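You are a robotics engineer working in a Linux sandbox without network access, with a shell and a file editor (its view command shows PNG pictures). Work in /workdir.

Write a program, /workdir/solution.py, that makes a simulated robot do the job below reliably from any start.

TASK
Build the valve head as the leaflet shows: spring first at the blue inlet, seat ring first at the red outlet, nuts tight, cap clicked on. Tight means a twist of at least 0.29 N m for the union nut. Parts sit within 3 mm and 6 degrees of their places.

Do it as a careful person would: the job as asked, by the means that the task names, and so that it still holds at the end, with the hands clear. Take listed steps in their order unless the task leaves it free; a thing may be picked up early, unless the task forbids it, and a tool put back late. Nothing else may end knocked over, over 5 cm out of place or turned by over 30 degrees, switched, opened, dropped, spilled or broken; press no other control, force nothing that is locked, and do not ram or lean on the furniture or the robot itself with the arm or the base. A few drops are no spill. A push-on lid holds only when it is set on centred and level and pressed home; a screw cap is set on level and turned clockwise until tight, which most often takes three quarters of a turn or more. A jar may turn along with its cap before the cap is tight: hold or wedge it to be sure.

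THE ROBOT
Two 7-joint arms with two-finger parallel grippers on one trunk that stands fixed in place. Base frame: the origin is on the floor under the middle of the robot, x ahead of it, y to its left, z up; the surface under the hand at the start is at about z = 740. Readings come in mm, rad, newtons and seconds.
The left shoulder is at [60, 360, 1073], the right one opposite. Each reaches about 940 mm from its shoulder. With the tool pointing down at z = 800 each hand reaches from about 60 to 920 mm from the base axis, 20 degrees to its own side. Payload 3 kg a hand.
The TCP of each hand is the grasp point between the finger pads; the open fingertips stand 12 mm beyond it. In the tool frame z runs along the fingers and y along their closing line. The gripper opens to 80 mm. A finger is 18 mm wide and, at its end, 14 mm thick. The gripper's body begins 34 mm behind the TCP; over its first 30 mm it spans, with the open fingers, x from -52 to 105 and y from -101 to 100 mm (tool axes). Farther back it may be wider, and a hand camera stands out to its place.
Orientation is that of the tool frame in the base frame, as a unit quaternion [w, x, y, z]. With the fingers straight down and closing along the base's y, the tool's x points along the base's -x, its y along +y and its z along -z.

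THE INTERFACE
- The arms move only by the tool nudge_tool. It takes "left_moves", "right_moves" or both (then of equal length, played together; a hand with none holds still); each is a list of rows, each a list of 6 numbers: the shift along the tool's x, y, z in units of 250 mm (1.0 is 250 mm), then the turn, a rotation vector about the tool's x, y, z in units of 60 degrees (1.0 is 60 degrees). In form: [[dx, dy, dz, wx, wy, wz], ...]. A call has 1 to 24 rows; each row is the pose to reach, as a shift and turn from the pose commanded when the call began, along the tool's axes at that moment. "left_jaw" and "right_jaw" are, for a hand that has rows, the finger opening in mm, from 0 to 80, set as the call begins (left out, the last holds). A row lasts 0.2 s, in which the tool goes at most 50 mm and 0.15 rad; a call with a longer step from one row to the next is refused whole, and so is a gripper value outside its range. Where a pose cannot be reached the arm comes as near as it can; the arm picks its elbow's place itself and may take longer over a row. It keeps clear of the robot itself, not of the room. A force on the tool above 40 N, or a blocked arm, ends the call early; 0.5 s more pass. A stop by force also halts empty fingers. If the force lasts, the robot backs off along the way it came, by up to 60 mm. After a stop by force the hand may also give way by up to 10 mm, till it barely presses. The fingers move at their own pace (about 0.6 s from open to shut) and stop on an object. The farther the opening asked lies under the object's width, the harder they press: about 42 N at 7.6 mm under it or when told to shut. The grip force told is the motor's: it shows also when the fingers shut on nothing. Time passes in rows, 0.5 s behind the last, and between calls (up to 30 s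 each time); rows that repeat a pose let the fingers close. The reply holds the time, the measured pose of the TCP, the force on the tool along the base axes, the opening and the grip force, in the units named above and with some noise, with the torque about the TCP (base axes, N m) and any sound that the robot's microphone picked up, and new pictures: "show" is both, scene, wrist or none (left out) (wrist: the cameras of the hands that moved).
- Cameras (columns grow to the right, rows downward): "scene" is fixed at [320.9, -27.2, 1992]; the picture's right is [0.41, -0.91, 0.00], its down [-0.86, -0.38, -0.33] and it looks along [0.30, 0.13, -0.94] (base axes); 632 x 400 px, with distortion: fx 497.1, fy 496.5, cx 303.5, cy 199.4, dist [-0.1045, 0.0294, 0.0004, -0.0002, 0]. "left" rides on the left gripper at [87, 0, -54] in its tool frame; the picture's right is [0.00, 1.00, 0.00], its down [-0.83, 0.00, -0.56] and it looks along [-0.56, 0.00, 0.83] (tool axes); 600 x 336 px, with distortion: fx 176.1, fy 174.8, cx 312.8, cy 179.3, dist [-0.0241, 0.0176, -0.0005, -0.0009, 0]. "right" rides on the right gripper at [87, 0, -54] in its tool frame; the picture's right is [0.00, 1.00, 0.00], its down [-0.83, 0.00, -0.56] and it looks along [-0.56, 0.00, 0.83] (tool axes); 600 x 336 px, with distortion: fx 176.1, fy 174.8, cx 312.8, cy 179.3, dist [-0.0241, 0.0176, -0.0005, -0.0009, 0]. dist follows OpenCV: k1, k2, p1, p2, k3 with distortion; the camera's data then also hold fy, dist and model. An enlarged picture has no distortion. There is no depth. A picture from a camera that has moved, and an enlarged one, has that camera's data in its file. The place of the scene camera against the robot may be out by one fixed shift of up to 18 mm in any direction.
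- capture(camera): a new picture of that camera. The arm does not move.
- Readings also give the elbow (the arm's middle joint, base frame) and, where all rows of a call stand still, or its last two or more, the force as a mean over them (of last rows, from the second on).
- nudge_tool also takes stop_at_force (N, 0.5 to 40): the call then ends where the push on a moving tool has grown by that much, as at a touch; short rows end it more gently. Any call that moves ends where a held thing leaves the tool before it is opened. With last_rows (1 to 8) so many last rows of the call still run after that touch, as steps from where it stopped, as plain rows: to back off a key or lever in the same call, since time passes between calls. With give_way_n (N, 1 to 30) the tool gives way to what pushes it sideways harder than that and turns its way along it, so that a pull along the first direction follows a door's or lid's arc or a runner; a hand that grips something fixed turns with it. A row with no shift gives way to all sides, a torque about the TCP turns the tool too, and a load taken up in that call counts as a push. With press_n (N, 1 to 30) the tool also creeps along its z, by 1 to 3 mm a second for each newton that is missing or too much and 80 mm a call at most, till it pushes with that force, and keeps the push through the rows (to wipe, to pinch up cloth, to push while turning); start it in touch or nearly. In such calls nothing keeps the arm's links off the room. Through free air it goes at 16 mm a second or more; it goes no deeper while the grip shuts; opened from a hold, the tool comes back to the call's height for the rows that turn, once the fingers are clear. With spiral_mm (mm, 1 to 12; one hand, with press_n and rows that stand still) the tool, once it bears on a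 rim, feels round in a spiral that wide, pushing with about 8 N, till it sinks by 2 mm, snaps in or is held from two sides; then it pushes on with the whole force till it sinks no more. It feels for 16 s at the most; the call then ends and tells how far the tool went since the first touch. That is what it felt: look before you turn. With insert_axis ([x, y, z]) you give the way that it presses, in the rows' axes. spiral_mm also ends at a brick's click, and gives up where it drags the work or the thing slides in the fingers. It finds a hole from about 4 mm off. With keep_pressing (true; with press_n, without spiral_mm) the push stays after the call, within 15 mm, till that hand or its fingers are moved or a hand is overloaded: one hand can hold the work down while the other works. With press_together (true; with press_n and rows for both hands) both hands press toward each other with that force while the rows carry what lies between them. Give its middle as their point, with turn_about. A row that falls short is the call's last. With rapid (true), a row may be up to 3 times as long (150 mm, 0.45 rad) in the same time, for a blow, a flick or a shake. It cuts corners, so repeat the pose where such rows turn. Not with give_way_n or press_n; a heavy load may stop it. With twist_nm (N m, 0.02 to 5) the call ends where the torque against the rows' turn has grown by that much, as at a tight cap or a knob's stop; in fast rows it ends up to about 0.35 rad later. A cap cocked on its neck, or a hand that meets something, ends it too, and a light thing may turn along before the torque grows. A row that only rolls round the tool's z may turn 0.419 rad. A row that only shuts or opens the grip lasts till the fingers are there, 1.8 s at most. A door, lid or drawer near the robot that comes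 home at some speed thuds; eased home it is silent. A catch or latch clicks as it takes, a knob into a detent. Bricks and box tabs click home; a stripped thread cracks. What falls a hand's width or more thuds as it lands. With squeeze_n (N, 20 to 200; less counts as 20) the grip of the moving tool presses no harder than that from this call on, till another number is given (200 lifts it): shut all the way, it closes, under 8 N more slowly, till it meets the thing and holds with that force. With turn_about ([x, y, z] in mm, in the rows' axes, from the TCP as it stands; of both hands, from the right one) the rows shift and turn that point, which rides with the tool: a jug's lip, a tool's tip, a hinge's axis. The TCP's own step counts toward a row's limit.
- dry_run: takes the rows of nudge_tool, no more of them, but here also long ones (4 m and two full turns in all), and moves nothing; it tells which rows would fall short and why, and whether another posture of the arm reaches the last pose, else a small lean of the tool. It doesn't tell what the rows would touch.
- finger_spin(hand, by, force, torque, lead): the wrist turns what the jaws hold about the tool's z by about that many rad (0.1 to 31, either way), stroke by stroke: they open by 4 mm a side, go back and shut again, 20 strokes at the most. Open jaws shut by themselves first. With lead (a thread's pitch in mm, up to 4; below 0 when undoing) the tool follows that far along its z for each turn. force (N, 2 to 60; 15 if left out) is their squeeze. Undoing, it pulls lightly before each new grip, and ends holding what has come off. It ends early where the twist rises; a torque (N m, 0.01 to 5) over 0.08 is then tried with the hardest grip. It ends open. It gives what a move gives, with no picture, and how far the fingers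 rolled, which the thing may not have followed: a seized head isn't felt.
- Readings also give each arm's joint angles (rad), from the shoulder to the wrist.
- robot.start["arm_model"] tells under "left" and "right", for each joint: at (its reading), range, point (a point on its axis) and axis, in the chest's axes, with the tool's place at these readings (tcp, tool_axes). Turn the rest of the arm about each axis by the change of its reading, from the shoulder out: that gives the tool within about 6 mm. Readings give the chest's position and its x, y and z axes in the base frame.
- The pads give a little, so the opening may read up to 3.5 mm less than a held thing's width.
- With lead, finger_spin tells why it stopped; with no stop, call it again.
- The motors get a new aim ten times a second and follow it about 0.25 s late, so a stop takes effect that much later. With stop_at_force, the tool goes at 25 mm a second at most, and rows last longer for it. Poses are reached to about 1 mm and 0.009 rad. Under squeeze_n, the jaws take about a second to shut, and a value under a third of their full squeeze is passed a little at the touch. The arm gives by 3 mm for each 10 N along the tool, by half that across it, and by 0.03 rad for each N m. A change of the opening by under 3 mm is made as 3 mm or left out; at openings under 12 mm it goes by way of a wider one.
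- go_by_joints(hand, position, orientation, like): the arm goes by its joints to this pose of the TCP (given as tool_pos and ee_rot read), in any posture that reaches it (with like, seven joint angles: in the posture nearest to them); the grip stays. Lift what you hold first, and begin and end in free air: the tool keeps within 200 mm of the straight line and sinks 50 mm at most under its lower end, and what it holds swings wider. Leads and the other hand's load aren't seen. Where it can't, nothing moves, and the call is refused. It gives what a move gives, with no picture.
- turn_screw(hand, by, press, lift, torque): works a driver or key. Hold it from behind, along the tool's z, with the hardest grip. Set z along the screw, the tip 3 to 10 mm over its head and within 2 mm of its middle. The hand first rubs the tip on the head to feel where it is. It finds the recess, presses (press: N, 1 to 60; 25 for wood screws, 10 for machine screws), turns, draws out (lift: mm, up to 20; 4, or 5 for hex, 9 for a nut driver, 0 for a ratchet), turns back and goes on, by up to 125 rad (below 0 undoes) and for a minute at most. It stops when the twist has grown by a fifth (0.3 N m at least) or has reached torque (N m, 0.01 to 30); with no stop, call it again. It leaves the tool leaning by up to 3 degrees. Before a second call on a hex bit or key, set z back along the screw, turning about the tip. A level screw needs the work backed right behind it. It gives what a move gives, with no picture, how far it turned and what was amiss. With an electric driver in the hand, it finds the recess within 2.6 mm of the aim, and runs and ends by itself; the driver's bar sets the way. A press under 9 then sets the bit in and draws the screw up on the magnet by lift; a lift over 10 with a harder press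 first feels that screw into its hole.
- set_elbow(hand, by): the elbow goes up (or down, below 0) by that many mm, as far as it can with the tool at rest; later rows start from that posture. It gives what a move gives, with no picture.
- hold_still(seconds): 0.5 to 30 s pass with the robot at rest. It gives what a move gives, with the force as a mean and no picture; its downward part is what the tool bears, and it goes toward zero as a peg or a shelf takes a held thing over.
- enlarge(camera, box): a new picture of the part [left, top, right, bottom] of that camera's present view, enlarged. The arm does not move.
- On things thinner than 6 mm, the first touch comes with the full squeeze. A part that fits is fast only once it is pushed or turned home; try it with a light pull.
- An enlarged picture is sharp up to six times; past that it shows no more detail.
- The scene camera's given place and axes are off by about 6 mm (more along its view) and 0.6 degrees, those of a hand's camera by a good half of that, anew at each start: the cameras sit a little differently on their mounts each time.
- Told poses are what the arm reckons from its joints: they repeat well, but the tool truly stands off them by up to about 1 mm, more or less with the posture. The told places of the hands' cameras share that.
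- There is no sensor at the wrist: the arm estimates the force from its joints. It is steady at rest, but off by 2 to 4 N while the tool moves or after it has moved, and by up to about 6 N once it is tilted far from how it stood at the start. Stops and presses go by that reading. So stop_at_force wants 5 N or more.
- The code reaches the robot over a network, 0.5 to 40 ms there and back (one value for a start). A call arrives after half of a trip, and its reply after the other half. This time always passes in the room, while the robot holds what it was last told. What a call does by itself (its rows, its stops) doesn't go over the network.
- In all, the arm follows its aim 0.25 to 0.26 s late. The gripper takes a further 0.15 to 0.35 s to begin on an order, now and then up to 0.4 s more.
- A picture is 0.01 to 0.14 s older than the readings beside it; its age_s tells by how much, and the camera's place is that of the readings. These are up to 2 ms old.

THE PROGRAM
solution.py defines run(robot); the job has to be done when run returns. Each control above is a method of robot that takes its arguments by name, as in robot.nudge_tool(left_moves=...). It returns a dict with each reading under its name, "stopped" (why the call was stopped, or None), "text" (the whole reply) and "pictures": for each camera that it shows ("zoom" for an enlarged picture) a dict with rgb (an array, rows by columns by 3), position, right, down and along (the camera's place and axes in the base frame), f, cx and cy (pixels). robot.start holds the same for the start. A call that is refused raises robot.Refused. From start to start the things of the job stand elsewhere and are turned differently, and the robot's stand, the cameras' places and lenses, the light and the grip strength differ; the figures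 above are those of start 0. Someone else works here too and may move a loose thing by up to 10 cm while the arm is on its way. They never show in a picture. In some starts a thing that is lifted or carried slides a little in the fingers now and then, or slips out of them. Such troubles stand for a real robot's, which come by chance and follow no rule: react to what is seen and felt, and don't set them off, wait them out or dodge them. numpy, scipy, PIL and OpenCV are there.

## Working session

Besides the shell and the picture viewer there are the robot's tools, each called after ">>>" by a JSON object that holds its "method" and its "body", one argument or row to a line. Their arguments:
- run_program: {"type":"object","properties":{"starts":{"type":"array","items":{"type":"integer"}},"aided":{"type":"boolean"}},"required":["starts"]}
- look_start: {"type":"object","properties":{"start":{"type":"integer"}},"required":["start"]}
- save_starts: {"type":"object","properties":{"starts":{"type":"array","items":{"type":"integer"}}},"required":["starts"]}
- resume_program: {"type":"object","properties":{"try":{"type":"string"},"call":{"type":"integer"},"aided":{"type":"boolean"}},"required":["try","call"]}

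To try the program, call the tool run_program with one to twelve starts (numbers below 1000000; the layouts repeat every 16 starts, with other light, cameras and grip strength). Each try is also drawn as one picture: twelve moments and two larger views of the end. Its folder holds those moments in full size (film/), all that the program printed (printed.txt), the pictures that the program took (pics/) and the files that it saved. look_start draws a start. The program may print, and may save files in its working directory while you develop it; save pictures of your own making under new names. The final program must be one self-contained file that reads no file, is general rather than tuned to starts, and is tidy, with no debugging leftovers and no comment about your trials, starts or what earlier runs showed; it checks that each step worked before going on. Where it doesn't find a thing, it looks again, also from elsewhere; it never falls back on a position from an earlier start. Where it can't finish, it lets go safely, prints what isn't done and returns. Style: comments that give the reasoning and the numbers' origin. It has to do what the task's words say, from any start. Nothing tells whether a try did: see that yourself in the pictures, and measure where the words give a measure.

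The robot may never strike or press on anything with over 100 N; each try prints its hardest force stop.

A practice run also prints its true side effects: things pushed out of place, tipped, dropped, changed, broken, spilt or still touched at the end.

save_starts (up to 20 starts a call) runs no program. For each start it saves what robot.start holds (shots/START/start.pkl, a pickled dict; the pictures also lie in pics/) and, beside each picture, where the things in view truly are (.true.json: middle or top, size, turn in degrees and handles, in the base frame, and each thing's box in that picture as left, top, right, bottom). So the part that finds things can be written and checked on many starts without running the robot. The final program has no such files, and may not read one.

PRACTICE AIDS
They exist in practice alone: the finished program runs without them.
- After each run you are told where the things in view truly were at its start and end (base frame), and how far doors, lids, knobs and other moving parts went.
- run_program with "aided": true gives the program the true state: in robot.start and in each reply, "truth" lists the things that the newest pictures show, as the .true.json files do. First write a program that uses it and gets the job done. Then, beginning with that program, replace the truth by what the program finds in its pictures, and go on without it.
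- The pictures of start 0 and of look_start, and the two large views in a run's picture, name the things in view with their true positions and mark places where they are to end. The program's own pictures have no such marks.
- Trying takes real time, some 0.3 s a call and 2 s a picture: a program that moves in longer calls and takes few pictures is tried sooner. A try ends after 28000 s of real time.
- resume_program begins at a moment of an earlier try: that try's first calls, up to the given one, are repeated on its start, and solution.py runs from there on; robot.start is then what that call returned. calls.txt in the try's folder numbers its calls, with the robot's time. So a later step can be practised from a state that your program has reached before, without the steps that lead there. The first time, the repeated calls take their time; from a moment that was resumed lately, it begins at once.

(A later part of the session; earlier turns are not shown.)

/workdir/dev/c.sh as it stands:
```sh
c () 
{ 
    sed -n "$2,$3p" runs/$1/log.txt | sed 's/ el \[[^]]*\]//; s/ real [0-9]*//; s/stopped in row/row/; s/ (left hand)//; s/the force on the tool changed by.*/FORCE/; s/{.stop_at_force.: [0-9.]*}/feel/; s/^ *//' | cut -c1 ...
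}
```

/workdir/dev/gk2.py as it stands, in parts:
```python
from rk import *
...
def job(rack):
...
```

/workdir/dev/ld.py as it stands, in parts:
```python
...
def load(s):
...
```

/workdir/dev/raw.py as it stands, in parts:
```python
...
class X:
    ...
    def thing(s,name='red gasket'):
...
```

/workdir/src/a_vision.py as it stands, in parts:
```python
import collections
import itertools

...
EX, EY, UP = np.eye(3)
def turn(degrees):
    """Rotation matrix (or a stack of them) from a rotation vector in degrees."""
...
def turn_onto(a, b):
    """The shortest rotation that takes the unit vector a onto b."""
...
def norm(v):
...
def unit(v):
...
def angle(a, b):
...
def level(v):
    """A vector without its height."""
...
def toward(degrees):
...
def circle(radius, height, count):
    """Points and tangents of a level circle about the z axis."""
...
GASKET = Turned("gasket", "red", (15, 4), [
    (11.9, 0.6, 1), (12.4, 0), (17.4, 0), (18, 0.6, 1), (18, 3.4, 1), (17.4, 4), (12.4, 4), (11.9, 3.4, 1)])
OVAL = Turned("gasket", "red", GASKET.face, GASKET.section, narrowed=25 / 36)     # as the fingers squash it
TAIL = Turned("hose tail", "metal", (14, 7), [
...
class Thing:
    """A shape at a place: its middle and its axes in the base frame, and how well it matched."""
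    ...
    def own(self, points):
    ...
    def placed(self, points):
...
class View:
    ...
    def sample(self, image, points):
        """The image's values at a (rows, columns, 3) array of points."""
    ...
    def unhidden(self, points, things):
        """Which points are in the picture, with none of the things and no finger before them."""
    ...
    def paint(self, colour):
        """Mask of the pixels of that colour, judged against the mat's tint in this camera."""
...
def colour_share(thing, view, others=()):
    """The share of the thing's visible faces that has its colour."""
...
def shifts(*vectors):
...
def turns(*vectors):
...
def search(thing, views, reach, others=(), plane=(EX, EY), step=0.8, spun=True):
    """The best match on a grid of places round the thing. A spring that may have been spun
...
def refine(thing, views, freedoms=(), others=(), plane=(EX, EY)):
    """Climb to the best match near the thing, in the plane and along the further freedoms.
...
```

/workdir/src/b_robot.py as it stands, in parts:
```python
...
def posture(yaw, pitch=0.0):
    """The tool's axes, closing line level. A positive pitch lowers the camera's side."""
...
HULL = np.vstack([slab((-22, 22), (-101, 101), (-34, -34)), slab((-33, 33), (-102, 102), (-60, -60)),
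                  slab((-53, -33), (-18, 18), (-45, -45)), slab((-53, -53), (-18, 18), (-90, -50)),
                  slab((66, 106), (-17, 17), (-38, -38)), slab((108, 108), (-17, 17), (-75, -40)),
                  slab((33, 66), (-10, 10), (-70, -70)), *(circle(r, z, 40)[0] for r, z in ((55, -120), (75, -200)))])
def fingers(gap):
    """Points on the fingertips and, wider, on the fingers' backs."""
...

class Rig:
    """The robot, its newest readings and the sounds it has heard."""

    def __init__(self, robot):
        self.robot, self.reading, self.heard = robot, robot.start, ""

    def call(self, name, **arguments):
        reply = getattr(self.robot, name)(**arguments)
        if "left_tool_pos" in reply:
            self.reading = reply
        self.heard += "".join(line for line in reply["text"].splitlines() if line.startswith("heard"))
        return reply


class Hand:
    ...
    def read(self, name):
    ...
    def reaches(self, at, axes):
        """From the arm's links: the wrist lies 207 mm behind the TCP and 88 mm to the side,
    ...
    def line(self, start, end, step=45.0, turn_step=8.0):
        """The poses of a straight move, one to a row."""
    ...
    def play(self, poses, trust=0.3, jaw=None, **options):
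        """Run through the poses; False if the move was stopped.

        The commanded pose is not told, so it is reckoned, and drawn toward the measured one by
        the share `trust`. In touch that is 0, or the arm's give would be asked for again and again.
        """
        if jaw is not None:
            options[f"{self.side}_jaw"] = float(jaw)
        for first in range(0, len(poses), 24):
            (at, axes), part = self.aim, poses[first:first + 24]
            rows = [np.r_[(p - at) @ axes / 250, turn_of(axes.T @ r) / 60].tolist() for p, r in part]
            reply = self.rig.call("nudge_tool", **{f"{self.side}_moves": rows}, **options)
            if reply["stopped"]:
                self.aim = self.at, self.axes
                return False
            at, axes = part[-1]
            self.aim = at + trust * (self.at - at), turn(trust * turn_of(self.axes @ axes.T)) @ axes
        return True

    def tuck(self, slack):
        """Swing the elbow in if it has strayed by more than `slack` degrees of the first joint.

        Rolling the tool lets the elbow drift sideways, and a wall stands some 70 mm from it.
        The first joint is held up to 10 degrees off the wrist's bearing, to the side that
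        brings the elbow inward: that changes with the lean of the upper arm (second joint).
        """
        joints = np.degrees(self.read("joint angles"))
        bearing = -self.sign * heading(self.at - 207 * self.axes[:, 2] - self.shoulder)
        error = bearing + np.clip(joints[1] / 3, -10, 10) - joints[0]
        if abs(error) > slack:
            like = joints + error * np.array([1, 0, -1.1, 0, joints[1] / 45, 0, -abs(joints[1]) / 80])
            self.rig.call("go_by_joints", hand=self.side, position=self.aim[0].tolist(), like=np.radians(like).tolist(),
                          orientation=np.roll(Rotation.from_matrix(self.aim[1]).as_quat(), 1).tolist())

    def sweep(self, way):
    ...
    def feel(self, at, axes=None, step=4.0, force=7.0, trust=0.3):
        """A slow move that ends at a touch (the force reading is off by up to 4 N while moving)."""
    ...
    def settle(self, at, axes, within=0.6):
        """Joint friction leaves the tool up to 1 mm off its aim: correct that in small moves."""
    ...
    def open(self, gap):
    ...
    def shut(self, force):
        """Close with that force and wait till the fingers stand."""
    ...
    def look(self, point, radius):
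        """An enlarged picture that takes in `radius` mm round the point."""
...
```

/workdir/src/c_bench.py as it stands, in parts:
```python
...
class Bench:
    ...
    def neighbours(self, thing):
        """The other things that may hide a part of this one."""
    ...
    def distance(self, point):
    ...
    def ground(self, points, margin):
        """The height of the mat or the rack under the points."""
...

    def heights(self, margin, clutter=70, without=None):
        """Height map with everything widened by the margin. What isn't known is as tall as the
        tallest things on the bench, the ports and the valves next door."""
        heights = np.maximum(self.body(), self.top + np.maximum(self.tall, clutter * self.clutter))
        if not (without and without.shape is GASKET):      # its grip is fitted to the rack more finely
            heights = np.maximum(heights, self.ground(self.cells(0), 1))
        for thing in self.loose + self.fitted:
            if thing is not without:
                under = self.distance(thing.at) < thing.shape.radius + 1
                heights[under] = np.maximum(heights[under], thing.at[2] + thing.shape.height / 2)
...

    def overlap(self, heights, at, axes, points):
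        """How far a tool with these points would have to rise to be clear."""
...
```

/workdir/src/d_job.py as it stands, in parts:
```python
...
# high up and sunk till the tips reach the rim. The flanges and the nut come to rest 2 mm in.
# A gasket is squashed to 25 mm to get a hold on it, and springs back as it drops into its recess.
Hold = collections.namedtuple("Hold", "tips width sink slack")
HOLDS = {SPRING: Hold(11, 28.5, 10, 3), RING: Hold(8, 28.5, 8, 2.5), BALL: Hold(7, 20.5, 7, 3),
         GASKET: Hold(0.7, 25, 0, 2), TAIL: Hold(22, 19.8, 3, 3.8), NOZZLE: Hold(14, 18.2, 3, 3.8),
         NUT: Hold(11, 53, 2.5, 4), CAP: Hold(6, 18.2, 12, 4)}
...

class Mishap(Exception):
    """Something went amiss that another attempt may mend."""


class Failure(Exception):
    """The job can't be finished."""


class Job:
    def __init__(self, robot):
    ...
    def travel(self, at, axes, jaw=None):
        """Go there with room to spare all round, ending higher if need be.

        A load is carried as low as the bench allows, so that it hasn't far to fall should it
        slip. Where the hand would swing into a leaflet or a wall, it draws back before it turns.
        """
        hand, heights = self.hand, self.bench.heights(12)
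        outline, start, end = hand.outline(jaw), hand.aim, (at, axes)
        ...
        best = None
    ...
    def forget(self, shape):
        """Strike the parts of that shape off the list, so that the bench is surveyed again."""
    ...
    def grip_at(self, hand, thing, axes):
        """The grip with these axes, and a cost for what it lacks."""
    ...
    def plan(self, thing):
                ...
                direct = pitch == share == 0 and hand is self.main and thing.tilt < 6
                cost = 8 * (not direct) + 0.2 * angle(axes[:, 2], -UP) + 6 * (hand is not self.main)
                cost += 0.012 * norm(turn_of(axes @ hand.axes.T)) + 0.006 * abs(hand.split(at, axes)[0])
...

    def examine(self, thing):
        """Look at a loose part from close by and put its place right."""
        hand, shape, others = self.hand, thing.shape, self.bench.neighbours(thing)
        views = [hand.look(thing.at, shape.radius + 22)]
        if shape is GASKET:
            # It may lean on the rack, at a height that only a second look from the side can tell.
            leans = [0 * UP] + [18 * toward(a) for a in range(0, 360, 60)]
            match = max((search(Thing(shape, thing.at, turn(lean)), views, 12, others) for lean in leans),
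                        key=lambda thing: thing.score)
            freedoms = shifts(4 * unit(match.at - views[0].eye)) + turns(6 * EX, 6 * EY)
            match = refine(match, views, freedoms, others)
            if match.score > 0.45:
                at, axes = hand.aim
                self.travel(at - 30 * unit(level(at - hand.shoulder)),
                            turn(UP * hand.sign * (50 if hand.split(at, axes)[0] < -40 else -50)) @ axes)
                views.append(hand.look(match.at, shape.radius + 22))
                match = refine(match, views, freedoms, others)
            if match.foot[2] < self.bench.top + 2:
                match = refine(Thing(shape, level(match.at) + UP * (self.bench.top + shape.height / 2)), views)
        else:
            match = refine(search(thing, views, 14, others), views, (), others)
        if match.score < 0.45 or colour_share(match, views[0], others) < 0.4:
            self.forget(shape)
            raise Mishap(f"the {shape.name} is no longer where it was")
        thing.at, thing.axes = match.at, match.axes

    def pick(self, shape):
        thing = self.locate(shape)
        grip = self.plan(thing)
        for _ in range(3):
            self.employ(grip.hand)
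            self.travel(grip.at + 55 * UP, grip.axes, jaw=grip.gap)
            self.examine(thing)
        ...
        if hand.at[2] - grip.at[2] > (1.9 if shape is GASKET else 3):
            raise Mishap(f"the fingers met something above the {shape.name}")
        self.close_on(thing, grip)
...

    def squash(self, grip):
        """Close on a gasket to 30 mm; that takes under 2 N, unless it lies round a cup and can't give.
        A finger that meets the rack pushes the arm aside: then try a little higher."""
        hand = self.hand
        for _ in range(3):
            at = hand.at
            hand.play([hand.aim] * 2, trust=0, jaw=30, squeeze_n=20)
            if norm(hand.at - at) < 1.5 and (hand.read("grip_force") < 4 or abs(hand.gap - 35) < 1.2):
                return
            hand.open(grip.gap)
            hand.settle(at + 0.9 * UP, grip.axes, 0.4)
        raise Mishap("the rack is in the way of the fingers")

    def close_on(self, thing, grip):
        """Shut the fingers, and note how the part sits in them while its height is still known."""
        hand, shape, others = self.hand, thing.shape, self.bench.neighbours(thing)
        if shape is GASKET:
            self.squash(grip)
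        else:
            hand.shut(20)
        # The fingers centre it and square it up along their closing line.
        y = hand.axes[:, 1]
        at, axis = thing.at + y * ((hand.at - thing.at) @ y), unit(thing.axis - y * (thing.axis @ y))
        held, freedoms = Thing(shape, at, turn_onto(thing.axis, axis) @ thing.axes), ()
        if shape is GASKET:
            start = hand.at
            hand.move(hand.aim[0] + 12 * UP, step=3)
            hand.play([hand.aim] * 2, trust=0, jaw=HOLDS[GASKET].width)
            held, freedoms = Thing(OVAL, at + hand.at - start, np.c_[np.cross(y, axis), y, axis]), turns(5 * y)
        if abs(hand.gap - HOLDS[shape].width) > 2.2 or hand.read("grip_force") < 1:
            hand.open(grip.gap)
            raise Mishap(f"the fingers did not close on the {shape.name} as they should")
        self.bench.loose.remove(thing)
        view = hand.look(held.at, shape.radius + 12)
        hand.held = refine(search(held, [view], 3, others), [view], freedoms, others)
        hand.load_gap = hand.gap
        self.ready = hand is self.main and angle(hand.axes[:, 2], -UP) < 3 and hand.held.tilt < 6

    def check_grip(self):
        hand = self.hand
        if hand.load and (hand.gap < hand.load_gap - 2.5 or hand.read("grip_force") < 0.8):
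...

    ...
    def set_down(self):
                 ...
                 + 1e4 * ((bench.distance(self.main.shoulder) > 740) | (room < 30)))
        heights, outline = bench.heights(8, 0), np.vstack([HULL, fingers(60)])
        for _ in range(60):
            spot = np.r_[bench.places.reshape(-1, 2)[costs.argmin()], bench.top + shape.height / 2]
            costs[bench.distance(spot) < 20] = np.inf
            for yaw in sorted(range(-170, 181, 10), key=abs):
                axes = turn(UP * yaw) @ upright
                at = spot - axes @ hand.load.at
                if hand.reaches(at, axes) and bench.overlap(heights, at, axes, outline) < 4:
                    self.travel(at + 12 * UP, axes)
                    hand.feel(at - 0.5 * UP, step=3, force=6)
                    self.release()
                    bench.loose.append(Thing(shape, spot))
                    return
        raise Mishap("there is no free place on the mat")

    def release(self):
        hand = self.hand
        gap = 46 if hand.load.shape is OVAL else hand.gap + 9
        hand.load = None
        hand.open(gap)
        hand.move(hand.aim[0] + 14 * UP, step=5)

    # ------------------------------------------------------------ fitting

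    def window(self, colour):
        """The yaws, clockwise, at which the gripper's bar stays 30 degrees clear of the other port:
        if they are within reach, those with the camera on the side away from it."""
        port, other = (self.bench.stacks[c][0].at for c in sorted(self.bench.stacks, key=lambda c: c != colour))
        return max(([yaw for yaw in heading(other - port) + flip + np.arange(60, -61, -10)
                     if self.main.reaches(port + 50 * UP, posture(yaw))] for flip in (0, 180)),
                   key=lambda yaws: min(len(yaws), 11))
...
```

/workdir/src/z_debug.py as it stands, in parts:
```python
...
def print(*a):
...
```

```bash
cd /workdir; . dev/c.sh; for r in $(ls -d runs/02[0-5]_*); do r=${r#runs/}; [ -f runs/$r/log.txt ] || continue; for n in $(grep -n "slipped\|has slid" runs/$r/log.txt | grep -v gasket | cut -d: -f1); do echo "== $r"; c $r $((n-9)) $n | grep -v "^load\|^> \|tuck" | sed 's/ F \[[^]]*\] Tz [-0-9.]*//' | tail -6; done; done; grep -c "no longer" runs/02[0-5]_*/log.txt | grep -v ":0"
```

```text
== 020_start2
mv l t=99.0 n=5 feel p=[508.3, 203.1, 763.1] gap 50.6/0.0 
mv l t=101.2 n=2 {'squeeze_n': 20, 'left_jaw': 0.0} p=[508.5, 203.1, 763.1] gap 28.2/18.5 
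fit#29 [close_on] spring at [509.6, 202.2, 750.3] tilt 0.0 score 0.55 col 0.89 | err [1.6, -0.8, -0.7] tilt 0
mv l t=106.0 n=21  p=[587.8, 100.4, 870.8] gap 28.2/17.9 
fit#30 [check_load] spring at [588.1, 98.9, 857.7] tilt 2.8 score 0.55 col 1.00 | err [0.1, -2.1, -0.3] tilt 1
PRINT the spring has slid in the fingers; trying again
== 020_start2
mv l t=285.7 n=5 feel p=[434.6, 71.0, 763.1] gap 50.9/0.1 ['hardest press of base, trunk or arm so far: 40 N']
mv l t=287.8 n=2 {'squeeze_n': 20, 'left_jaw': 0.0} p=[434.5, 70.5, 762.3] gap 28.8/17.9 ['hardest press of base, trunk or arm so far: 4
fit#64 [close_on] spring at [434.7, 69.9, 750.3] tilt 0.0 score 0.58 col 0.99 | err [0.7, -2.1, -0.7] tilt 0
mv l t=291.9 n=17  p=[548.1, 17.9, 869.2] gap 28.8/18.1 ['hardest press of base, trunk or arm so far: 40 N']
fit#65 [check_load] spring at [548.3, 17.0, 857.2] tilt 5.5 score 0.53 col 0.86 | err [-0.7, -2.0, -0.8] tilt 0
PRINT the spring has slid in the fingers; trying again
== 020_start2
mv l t=313.1 n=5 feel p=[496.6, -60.8, 762.7] gap 50.6/0.0 ['hardest press of base, trunk or arm so far: 40 N']
mv l t=315.2 n=2 {'squeeze_n': 20, 'left_jaw': 0.0} p=[496.6, -60.5, 762.6] gap 28.8/17.7 ['hardest press of base, trunk or arm so far: 4
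fit#68 [close_on] spring at [496.8, -61.7, 750.3] tilt 0.0 score 0.54 col 0.99 | err [-0.2, -2.7, -0.7] tilt 0
mv l t=319.1 n=16  p=[548.4, 18.2, 870.2] gap 28.8/18.2 ['hardest press of base, trunk or arm so far: 40 N']
fit#69 [check_load] spring at [548.1, 16.9, 857.9] tilt 5.6 score 0.51 col 0.78 | err [-0.9, -2.1, -0.1] tilt 0
PRINT the spring has slid in the fingers; trying again
== 020_start3
mv l t=98.6 n=5 feel p=[729.5, 256.8, 763.3] gap 50.2/0.1 
mv l t=100.5 n=2 {'squeeze_n': 20, 'left_jaw': 0.0} p=[729.5, 256.9, 763.2] gap 28.1/19.0 
fit#29 [close_on] spring at [729.1, 256.5, 751.0] tilt 0.0 score 0.55 col 0.96 | err [1.1, -0.5, 0.0] tilt 0
mv l t=105.4 n=21  p=[640.1, 30.7, 870.9] gap 28.1/19.1 
fit#30 [check_load] spring at [640.7, 30.8, 858.8] tilt 1.7 score 0.57 col 0.99 | err [0.7, -1.2, 0.8] tilt 0
PRINT the spring has slid in the fingers; trying again
== 024_start1
mv l t=872.6 n=16 feel p=[467.5, 62.7, 832.1] gap 53.6/18.5 
mv l t=873.9 n=4 feel p=[467.4, 62.6, 827.9] gap 53.6/18.6 ['row 4: FORCE
mv l t=874.8 n=2 feel p=[467.4, 62.6, 827.9] gap 53.6/18.1 
PRINT the union nut did not go into the blue port; trying again
mv l t=875.8 n=4  p=[467.1, 62.9, 872.9] gap 48.8/0.1 ['row 3: the held thing left the tool; the commanded pose is now the measured one']
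PRINT the union nut slipped out of the fingers; trying again
== 024_start3
fit#41 [close_on] ball at [684.1, -28.2, 751.6] tilt 0.0 score 0.91 col 0.67 | err [1.1, -0.2, 0.6] tilt 1
mv l t=182.6 n=3  p=[683.6, -28.4, 795.0] gap 20.5/17.8 
mv l t=184.9 n=9  p=[658.4, 5.3, 835.7] gap 20.5/17.5 
mv l t=187.2 n=9  p=[639.4, 31.7, 867.7] gap 20.5/17.7 
fit#42 [check_load] ball at [640.0, 32.1, 858.7] tilt 0.0 score 0.80 col 0.89 | err [1.0, -0.9, -0.3] tilt 1
PRINT the ball has slid in the fingers; trying again
== 024_start3
mv l t=568.7 n=2  p=[649.9, 122.7, 832.6] gap 53.6/19.1 
mv l t=570.1 n=4 feel p=[649.9, 122.6, 828.3] gap 53.6/19.5 ['row 4: FORCE
mv l t=571.0 n=2 feel p=[649.9, 122.6, 828.3] gap 53.6/20.0 
PRINT the union nut did not go into the red port; trying again
mv l t=572.1 n=4  p=[649.5, 123.1, 880.5] gap 35.7/0.1 ['row 3: the held thing left the tool; the commanded pose is now the measured one
PRINT the union nut slipped out of the fingers; trying again
== 024_start3
PRINT the red port is no longer where it was; trying again
mv l t=815.3 n=9  p=[685.7, 271.9, 840.8] gap 53.6/18.5 
mv l t=818.5 n=9  p=[658.9, 129.3, 893.1] gap 53.6/18.0 
mv l t=820.0 n=5  p=[652.0, 94.6, 904.5] gap 53.6/18.1 
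fit#110 [check_load] union nut at [652.2, 94.6, 889.8] tilt 7.1 score 0.71 col 1.00 | err [1.2, -0.4, 0.8] tilt 7
PRINT the union nut has slid in the fingers; trying again
== 025_start10
mv l t=119.8 n=2  p=[614.0, 192.6, 772.8] gap 28.2/19.1 
mv l t=122.1 n=9  p=[616.7, 130.9, 818.7] gap 28.2/18.4 
mv l t=124.4 n=9  p=[619.6, 69.9, 870.4] gap 28.2/17.2 
mv l t=126.9 n=3  p=[619.4, 70.0, 870.2] gap 27.8/17.3 
fit#30 [check_load] spring at [620.2, 70.0, 854.8] tilt 1.3 score 0.51 col 1.00 | err [0.2, 0.0, 0.8] tilt 0
PRINT Trying again: the spring has slid in the fingers.
== 025_start10
mv l t=612.8 n=9  p=[724.9, 163.8, 805.2] gap 17.3/19.0 
mv l t=615.1 n=9  p=[630.5, 87.4, 885.8] gap 17.3/19.0 
mv l t=617.4 n=9  p=[541.6, 17.0, 874.7] gap 17.3/18.9 
mv l t=618.1 n=1  p=[541.4, 17.0, 874.3] gap 17.3/18.8 
fit#146 [check_load] nozzle at [542.5, 17.2, 874.0] tilt 2.0 score 0.75 col 0.50 | err [0.5, 1.2, 1.0] tilt 0
PRINT Trying again: the nozzle has slid in the fingers.
== 025_start11
mv l t=307.6 n=5 feel p=[754.4, 238.1, 760.9] gap 50.8/0.0 
mv l t=309.5 n=2 {'squeeze_n': 20, 'left_jaw': 0.0} p=[754.1, 238.1, 760.7] gap 28.8/19.1 
fit#82 [close_on] seat ring at [754.2, 238.1, 746.4] tilt 0.0 score 0.81 col 0.52 | err [1.2, -0.9, 0.4] tilt 0
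mv l t=310.7 n=3  p=[753.7, 238.5, 786.5] gap 28.8/19.5 
mv l t=312.2 n=9  p=[712.6, 181.7, 821.9] gap 9.0/0.1 ['row 5: the held thing left the tool; the commanded pose is now the measured one
PRINT Trying again: the seat ring slipped out of the fingers.
== 025_start6
fit#147 [align] nozzle at [443.5, 125.7, 831.7] tilt 0.1 score 0.86 col 0.00 | err [0.5, -1.3, 0.7] tilt 0
mv l t=946.4 n=2  p=[443.7, 125.8, 898.2] gap 18.2/17.4 
mv l t=947.9 n=5 feel p=[443.5, 125.5, 879.0] gap 18.2/17.7 
mv l t=948.8 n=2  p=[444.0, 126.4, 878.6] gap 18.2/17.8 
fit#148 [check_load] cap at [444.4, 125.3, 871.9] tilt 0.4 score 0.69 col 1.00 | err [0.4, -0.7, 0.9] tilt 1
PRINT Trying again: the cap has slid in the fingers.
== 025_start7
fit#77 [close_on] spring at [577.7, 306.3, 750.7] tilt 0.1 score 0.57 col 0.98 | err [1.7, -0.7, -0.3] tilt 0
mv l t=295.7 n=2  p=[576.8, 306.3, 781.9] gap 28.9/17.3 
mv l t=298.1 n=9  p=[600.6, 183.5, 839.0] gap 28.9/17.6 
mv l t=300.0 n=7  p=[609.4, 137.7, 871.2] gap 28.9/17.5 
fit#78 [check_load] spring at [610.8, 137.1, 860.0] tilt 5.7 score 0.48 col 0.94 | err [1.8, -0.9, 1.0] tilt 0
PRINT Trying again: the spring has slid in the fingers.
== 025_start7
mv l t=320.3 n=11 feel p=[673.4, 237.6, 770.0] gap 51.1/0.0 
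mv l t=321.8 n=5 feel p=[672.7, 237.8, 763.0] gap 51.1/0.0 
mv l t=324.0 n=2 {'squeeze_n': 20, 'left_jaw': 0.0} p=[672.7, 237.7, 763.1] gap 28.9/17.5 
fit#81 [close_on] spring at [674.2, 237.5, 750.7] tilt 0.0 score 0.53 col 1.00 | err [1.2, -0.5, -0.3] tilt 0
mv l t=325.5 n=3  p=[673.2, 238.4, 801.1] gap 14.1/0.0 ['row 3: the held thing left the tool; the commanded pose is now the measured one']
PRINT Trying again: the spring slipped out of the fingers.
== 025_start7
fit#83 [close_on] spring at [675.9, 238.4, 750.7] tilt 0.1 score 0.57 col 0.97 | err [1.9, 0.4, -0.3] tilt 0
mv l t=403.1 n=3  p=[673.9, 238.5, 801.5] gap 28.1/19.0 
mv l t=405.6 n=9  p=[609.3, 136.6, 870.9] gap 28.1/18.2 
mv l t=406.7 n=3  p=[608.9, 137.8, 870.8] gap 28.1/17.8 
fit#84 [check_load] spring at [609.4, 137.7, 857.0] tilt 4.2 score 0.46 col 0.83 | err [0.4, -0.3, 0.0] tilt 0
PRINT Trying again: the spring has slid in the fingers.
== 025_start7
fit#87 [close_on] spring at [676.7, 238.5, 750.7] tilt 0.1 score 0.55 col 0.96 | err [1.7, -0.5, -0.3] tilt 0
mv l t=432.8 n=3  p=[674.8, 238.6, 801.6] gap 28.5/18.7 
mv l t=435.1 n=9  p=[609.5, 138.3, 870.5] gap 28.5/19.0 
mv l t=436.3 n=3  p=[609.4, 138.0, 871.4] gap 28.5/18.3 
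fit#88 [check_load] spring at [612.2, 137.6, 860.5] tilt 11.8 score 0.48 col 0.83 | err [2.2, -0.4, 1.5] tilt 0
PRINT Trying again: the spring has slid in the fingers.
== 025_start7
fit#91 [close_on] spring at [675.5, 237.3, 750.7] tilt 0.1 score 0.57 col 0.98 | err [0.5, -0.7, -0.3] tilt 0
mv l t=461.6 n=3  p=[674.0, 238.1, 801.0] gap 28.5/17.5 
mv l t=464.1 n=9  p=[609.3, 137.6, 871.5] gap 28.5/17.1 
mv l t=465.3 n=3  p=[609.6, 137.8, 870.8] gap 28.5/17.2 
fit#92 [check_load] spring at [611.9, 137.0, 859.8] tilt 12.6 score 0.48 col 0.89 | err [1.9, -1.0, 1.8] tilt 0
PRINT Trying again: the spring has slid in the fingers.
== 025_start7
mv l t=612.6 n=5 feel p=[390.8, 177.4, 766.6] gap 40.0/0.0 
mv l t=614.5 n=2 {'squeeze_n': 20, 'left_jaw': 0.0} p=[391.2, 177.2, 766.1] gap 18.9/17.8 
fit#128 [close_on] nozzle at [391.4, 177.2, 767.2] tilt 0.1 score 0.83 col 0.67 | err [0.4, -0.8, 0.2] tilt 0
mv l t=615.9 n=3  p=[389.8, 177.2, 813.6] gap 18.9/17.6 
mv l t=617.4 n=9  p=[453.5, 166.0, 864.0] gap 3.3/0.1 ['row 6: the held thing left the tool; the commanded pose is now the measured one']
PRINT Trying again: the nozzle slipped out of the fingers.
runs/020_start3/log.txt:1
runs/024_start3/log.txt:8
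runs/025_start4/log.txt:1
runs/025_start7/log.txt:1
runs/025_start8/log.txt:1
```

```bash
cd /workdir; python - <<'E'
def sub(f,a,b,n=1):
    s=open(f).read(); assert s.count(a)>=1,(f,a); open(f,'w').write(s.replace(a,b,n))
def cut(f,a,b,new):
    s=open(f).read(); i=s.index(a); j=s.index(b,i); open(f,'w').write(s[:i]+new+s[j:])
A,B,C,D='src/a_vision.py','src/b_robot.py','src/c_bench.py','src/d_job.py'
cut(D,'class Mishap(Exception)','class Job:','')
sub(B,'class Rig:','''class Mishap(Exception):
    """Something went amiss that another attempt may mend."""


class Failure(Exception):
    """The job can't be finished."""


class Rig:''')
sub(B,'''        reply = getattr(self.robot, name)(**arguments)
''','''        try:
            reply = getattr(self.robot, name)(**arguments)
        except self.robot.Refused as refusal:
            raise Mishap(f"the robot refused a call ({refusal})") from refusal
''')
sub(B,'''        for first in range(0, len(poses), 24):
            (at, axes), part = self.aim, poses[first:first + 24]
''','''        for first in range(0, len(poses), 16):
            # Should the arm have fallen behind, it catches up in rows of its own.
            (at, axes), part = self.aim, poses[first:first + 16]
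            part = (self.line(self.aim, part[0], 48, 8.4)[:-1] + part)[:24]
''')
sub(B,'''            self.rig.call("go_by_joints", hand=self.side, position=self.aim[0].tolist(), like=np.radians(like).tolist(),
                          orientation=np.roll(Rotation.from_matrix(self.aim[1]).as_quat(), 1).tolist())
''','''            quaternion = np.roll(Rotation.from_matrix(self.aim[1]).as_quat(), 1)
            with contextlib.suppress(Mishap):       # then the elbow stays where it is
                self.rig.call("go_by_joints", hand=self.side, position=self.aim[0].tolist(),
                              orientation=quaternion.tolist(), like=np.radians(like).tolist())
''')
sub(A,'import itertools','import contextlib\nimport itertools')
sub(A,'narrowed=25 / 36','narrowed=24 / 36')
sub(D,'GASKET: Hold(0.7, 25, 0, 2)','GASKET: Hold(0, 24, 0, 2)')
sub(D,'squashed to 25 mm','squashed to 24 mm')

# carry over everything that may have been moved
sub(C,'''    def heights(self, margin, clutter=70, without=None):
        """Height map with everything widened by the margin. What isn't known is as tall as the
        tallest things on the bench, the ports and the valves next door."""''','''    def heights(self, margin, clutter=70, without=None, astray=0):
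        """Height map with everything widened by the margin, and the loose parts by `astray` more.
        What isn't known is as tall as the tallest things on the bench, the ports and the valves next door."""''')
sub(C,'under = self.distance(thing.at) < thing.shape.radius + 1','under = self.distance(thing.at) < thing.shape.radius + 1 + astray * (thing in self.loose)')
sub(D,'''        A load is carried as low as the bench allows, so that it hasn't far to fall should it
        slip. Where the hand would swing into a leaflet or a wall, it draws back before it turns.
        """
        hand, heights = self.hand, self.bench.heights(12)''','''        Someone may have moved a loose part by 100 mm since it was seen, so the hand keeps over
        it that far round. Where it would swing into a leaflet or a wall, it draws back before it turns.
        """
        hand, heights = self.hand, self.bench.heights(12, astray=90)''')
sub(D,"cost = 8 * (not direct) + 0.2 * angle(axes[:, 2], -UP) + 6 * (hand is not self.main)","cost = 8 * (not direct) + 0.2 * angle(axes[:, 2], -UP) + 8 * (hand is not self.main) + 7 * (hand is not self.hand)")

cut(D,'    def examine(','    def pick(','''    def examine(self, thing):
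        """Look at a loose part from close by and put its place right."""
        hand, shape, others = self.hand, thing.shape, self.bench.neighbours(thing)
        views = [hand.look(thing.at, shape.radius + 22)]
        if shape is GASKET:
            # It may lean on the rack, at a height that only a second look from the side can tell.
            leans = [0 * UP] + [18 * toward(a) for a in range(0, 360, 60)]
            match = max((search(Thing(shape, thing.at, turn(lean)), views, 14, others) for lean in leans),
                        key=lambda match: match.score)
            freedoms = turns(6 * EX, 6 * EY) + shifts(4 * unit(match.at - views[0].eye))
            match = refine(match, views, freedoms, others)
            if match.score > 0.45:
                at, axes = hand.aim
                poses = [(at - back * unit(level(at - hand.shoulder)), turn(UP * yaw) @ axes)
                         for back in (25, 45, 65) for yaw in (-50, 50)]
                self.travel(*next((pose for pose in poses if hand.reaches(*pose)), poses[-1]))
                views.append(hand.look(match.at, shape.radius + 22))
                match = refine(match, views, freedoms, others)
                # Where that has it within 2 mm of resting on something, it does rest there.
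                underside = match.placed(np.vstack([circle(r, -2, 48)[0] for r in (12.5, 15, 17.5)]))
                afloat = (underside[:, 2] - self.bench.ground(underside, 0)).min()
                if abs(afloat) < 2:
                    match.at[2] -= afloat
                    match = refine(match, views, turns(EX, EY), others)
        else:
            match = refine(search(thing, views, 14, others), views, (), others)
        if match.score < 0.45 or colour_share(match, views[0], others) < 0.4:
            self.forget(shape)
            raise Mishap(f"the {shape.name} is no longer where it was")
        thing.at, thing.axes = match.at, match.axes

''')
sub(D,'''            raise Mishap(f"the fingers met something above the {shape.name}")''','''            self.forget(shape)
            raise Mishap(f"the fingers met something above the {shape.name}")''')
cut(D,'    def squash(','    def check_grip(','''    def squash(self, grip):
        """Close on a gasket, which takes 3 N. If it takes more, a finger has met the rack: then try
        a little higher. With a cup or a rail's end in its hole, the gasket can't give at all, and
        gives suddenly once it is lifted off that; so it is drawn aside as it comes off, and let go."""
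        hand = self.hand
        for _ in range(3):
            at = hand.at
            hand.play([hand.aim] * 2, trust=0, jaw=HOLDS[GASKET].width, squeeze_n=20)
            if hand.read("grip_force") < 6 and norm(hand.at - at) < 1.5:
                return
            if abs(hand.gap - 34.8) < 1:
                steps = ((0, 5), (0, 8), (12, 12), (30, 14), (40, 14))
                hand.play([(hand.aim[0] - back * EX + up * UP, grip.axes) for back, up in steps])
                hand.open(grip.gap)
                self.forget(GASKET)
                raise Mishap("the gasket had to be unhooked from the rack")
            hand.open(grip.gap)
            hand.settle(at + 0.9 * UP, grip.axes, 0.4)
        raise Mishap("the rack is in the way of the fingers")

    def close_on(self, thing, grip):
        """Shut the fingers, and note how the part sits in them while its height is still known."""
        hand, shape, others = self.hand, thing.shape, self.bench.neighbours(thing)
        if shape is GASKET:
            self.squash(grip)
        else:
            hand.shut(20)
        if abs(hand.gap - HOLDS[shape].width) > 2.2 or hand.read("grip_force") < 1:
            hand.open(grip.gap)
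            raise Mishap(f"the fingers did not close on the {shape.name} as they should")
        self.bench.loose.remove(thing)
        # The fingers centre it and square it up along their closing line.
        y = hand.axes[:, 1]
        at, axis = thing.at + y * ((hand.at - thing.at) @ y), unit(thing.axis - y * (thing.axis @ y))
        view = hand.look(at, shape.radius + 12)
        if shape is GASKET:
            held, freedoms = Thing(OVAL, at, np.c_[np.cross(y, axis), y, axis]), turns(5 * y)
        else:
            held, freedoms = Thing(shape, at, turn_onto(thing.axis, axis) @ thing.axes), ()
        hand.held = refine(search(held, [view], 3, others), [view], freedoms, others)
        hand.load_gap = hand.gap
        self.ready = hand is self.main and angle(hand.axes[:, 2], -UP) < 2 and hand.held.tilt < 6

''')
cut(D,'        heights, outline = bench.heights(8, 0), np.vstack([HULL, fingers(60)])','    def release(','''        heights, outline = bench.heights(8, 0), np.vstack([HULL, fingers(60)])
        # Fingertips that reach past its foot come down on the mat first.
        rise = max(shape.height / 2, ((hand.load.at - fingers(60)) @ upright[2]).max())
        for _ in range(60):
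            spot = np.r_[bench.places.reshape(-1, 2)[costs.argmin()], bench.top]
            costs[bench.distance(spot) < 20] = np.inf
            for yaw in sorted(range(-170, 181, 10), key=abs):
                axes = turn(UP * yaw) @ upright
                at = spot + rise * UP - axes @ hand.load.at
                if hand.reaches(at, axes) and bench.overlap(heights, at, axes, outline) < 1:
                    self.travel(at + 40 * UP, axes)
                    if not self.vacant(spot, shape.radius + 12):
                        costs[bench.distance(spot) < 60] = np.inf
                        break
                    hand.feel(at + 6 * UP, step=5)
                    hand.feel(at - 0.5 * UP, step=3, force=6)
                    self.check_grip()
                    self.release()
                    bench.loose.append(Thing(shape, spot + UP * shape.height / 2))
                    return
        raise Mishap("there is no free place on the mat")

    def vacant(self, spot, radius):
        """Whether a fresh picture shows bare mat round the spot."""
        view = self.hand.look(spot, radius + 10)
        points = np.vstack([spot + circle(r, 0, 30)[0] for r in np.arange(3, radius, 4)])
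        points = points[view.unhidden(points, [self.hand.held])]
        return len(points) == 0 or view.sample(view.paint("mat"), points[None]).mean() > 0.8

''')
E
./mk.sh; grep -n "hand.open(\|gap = 46" src/d_job.py | head -20; cd dev; python - <<'E'
from gk2 import *
j=job((737,41)); th=Thing(GASKET,[738,2,748.])
for yaw in (-60,-50,-40,-90,-130): print(yaw,j.grip_at(j.main,th,posture(yaw))[1])
E
```

```text
1612 solution.py
97:            hand.open(jaw)
347:                hand.open(grip.gap)
350:            hand.open(grip.gap)
362:            hand.open(grip.gap)
441:        gap = 46 if hand.load.shape is OVAL else hand.gap + 9
443:        hand.open(gap)
544:            hand.open(64)
606:        hand.open(34)
607:        hand.open(46)
-60 2.1600000000003265
-50 2.1600000000003265
-40 2.1600000000003265
-90 2.1600000000003265
-130 2.1600000000003265
```

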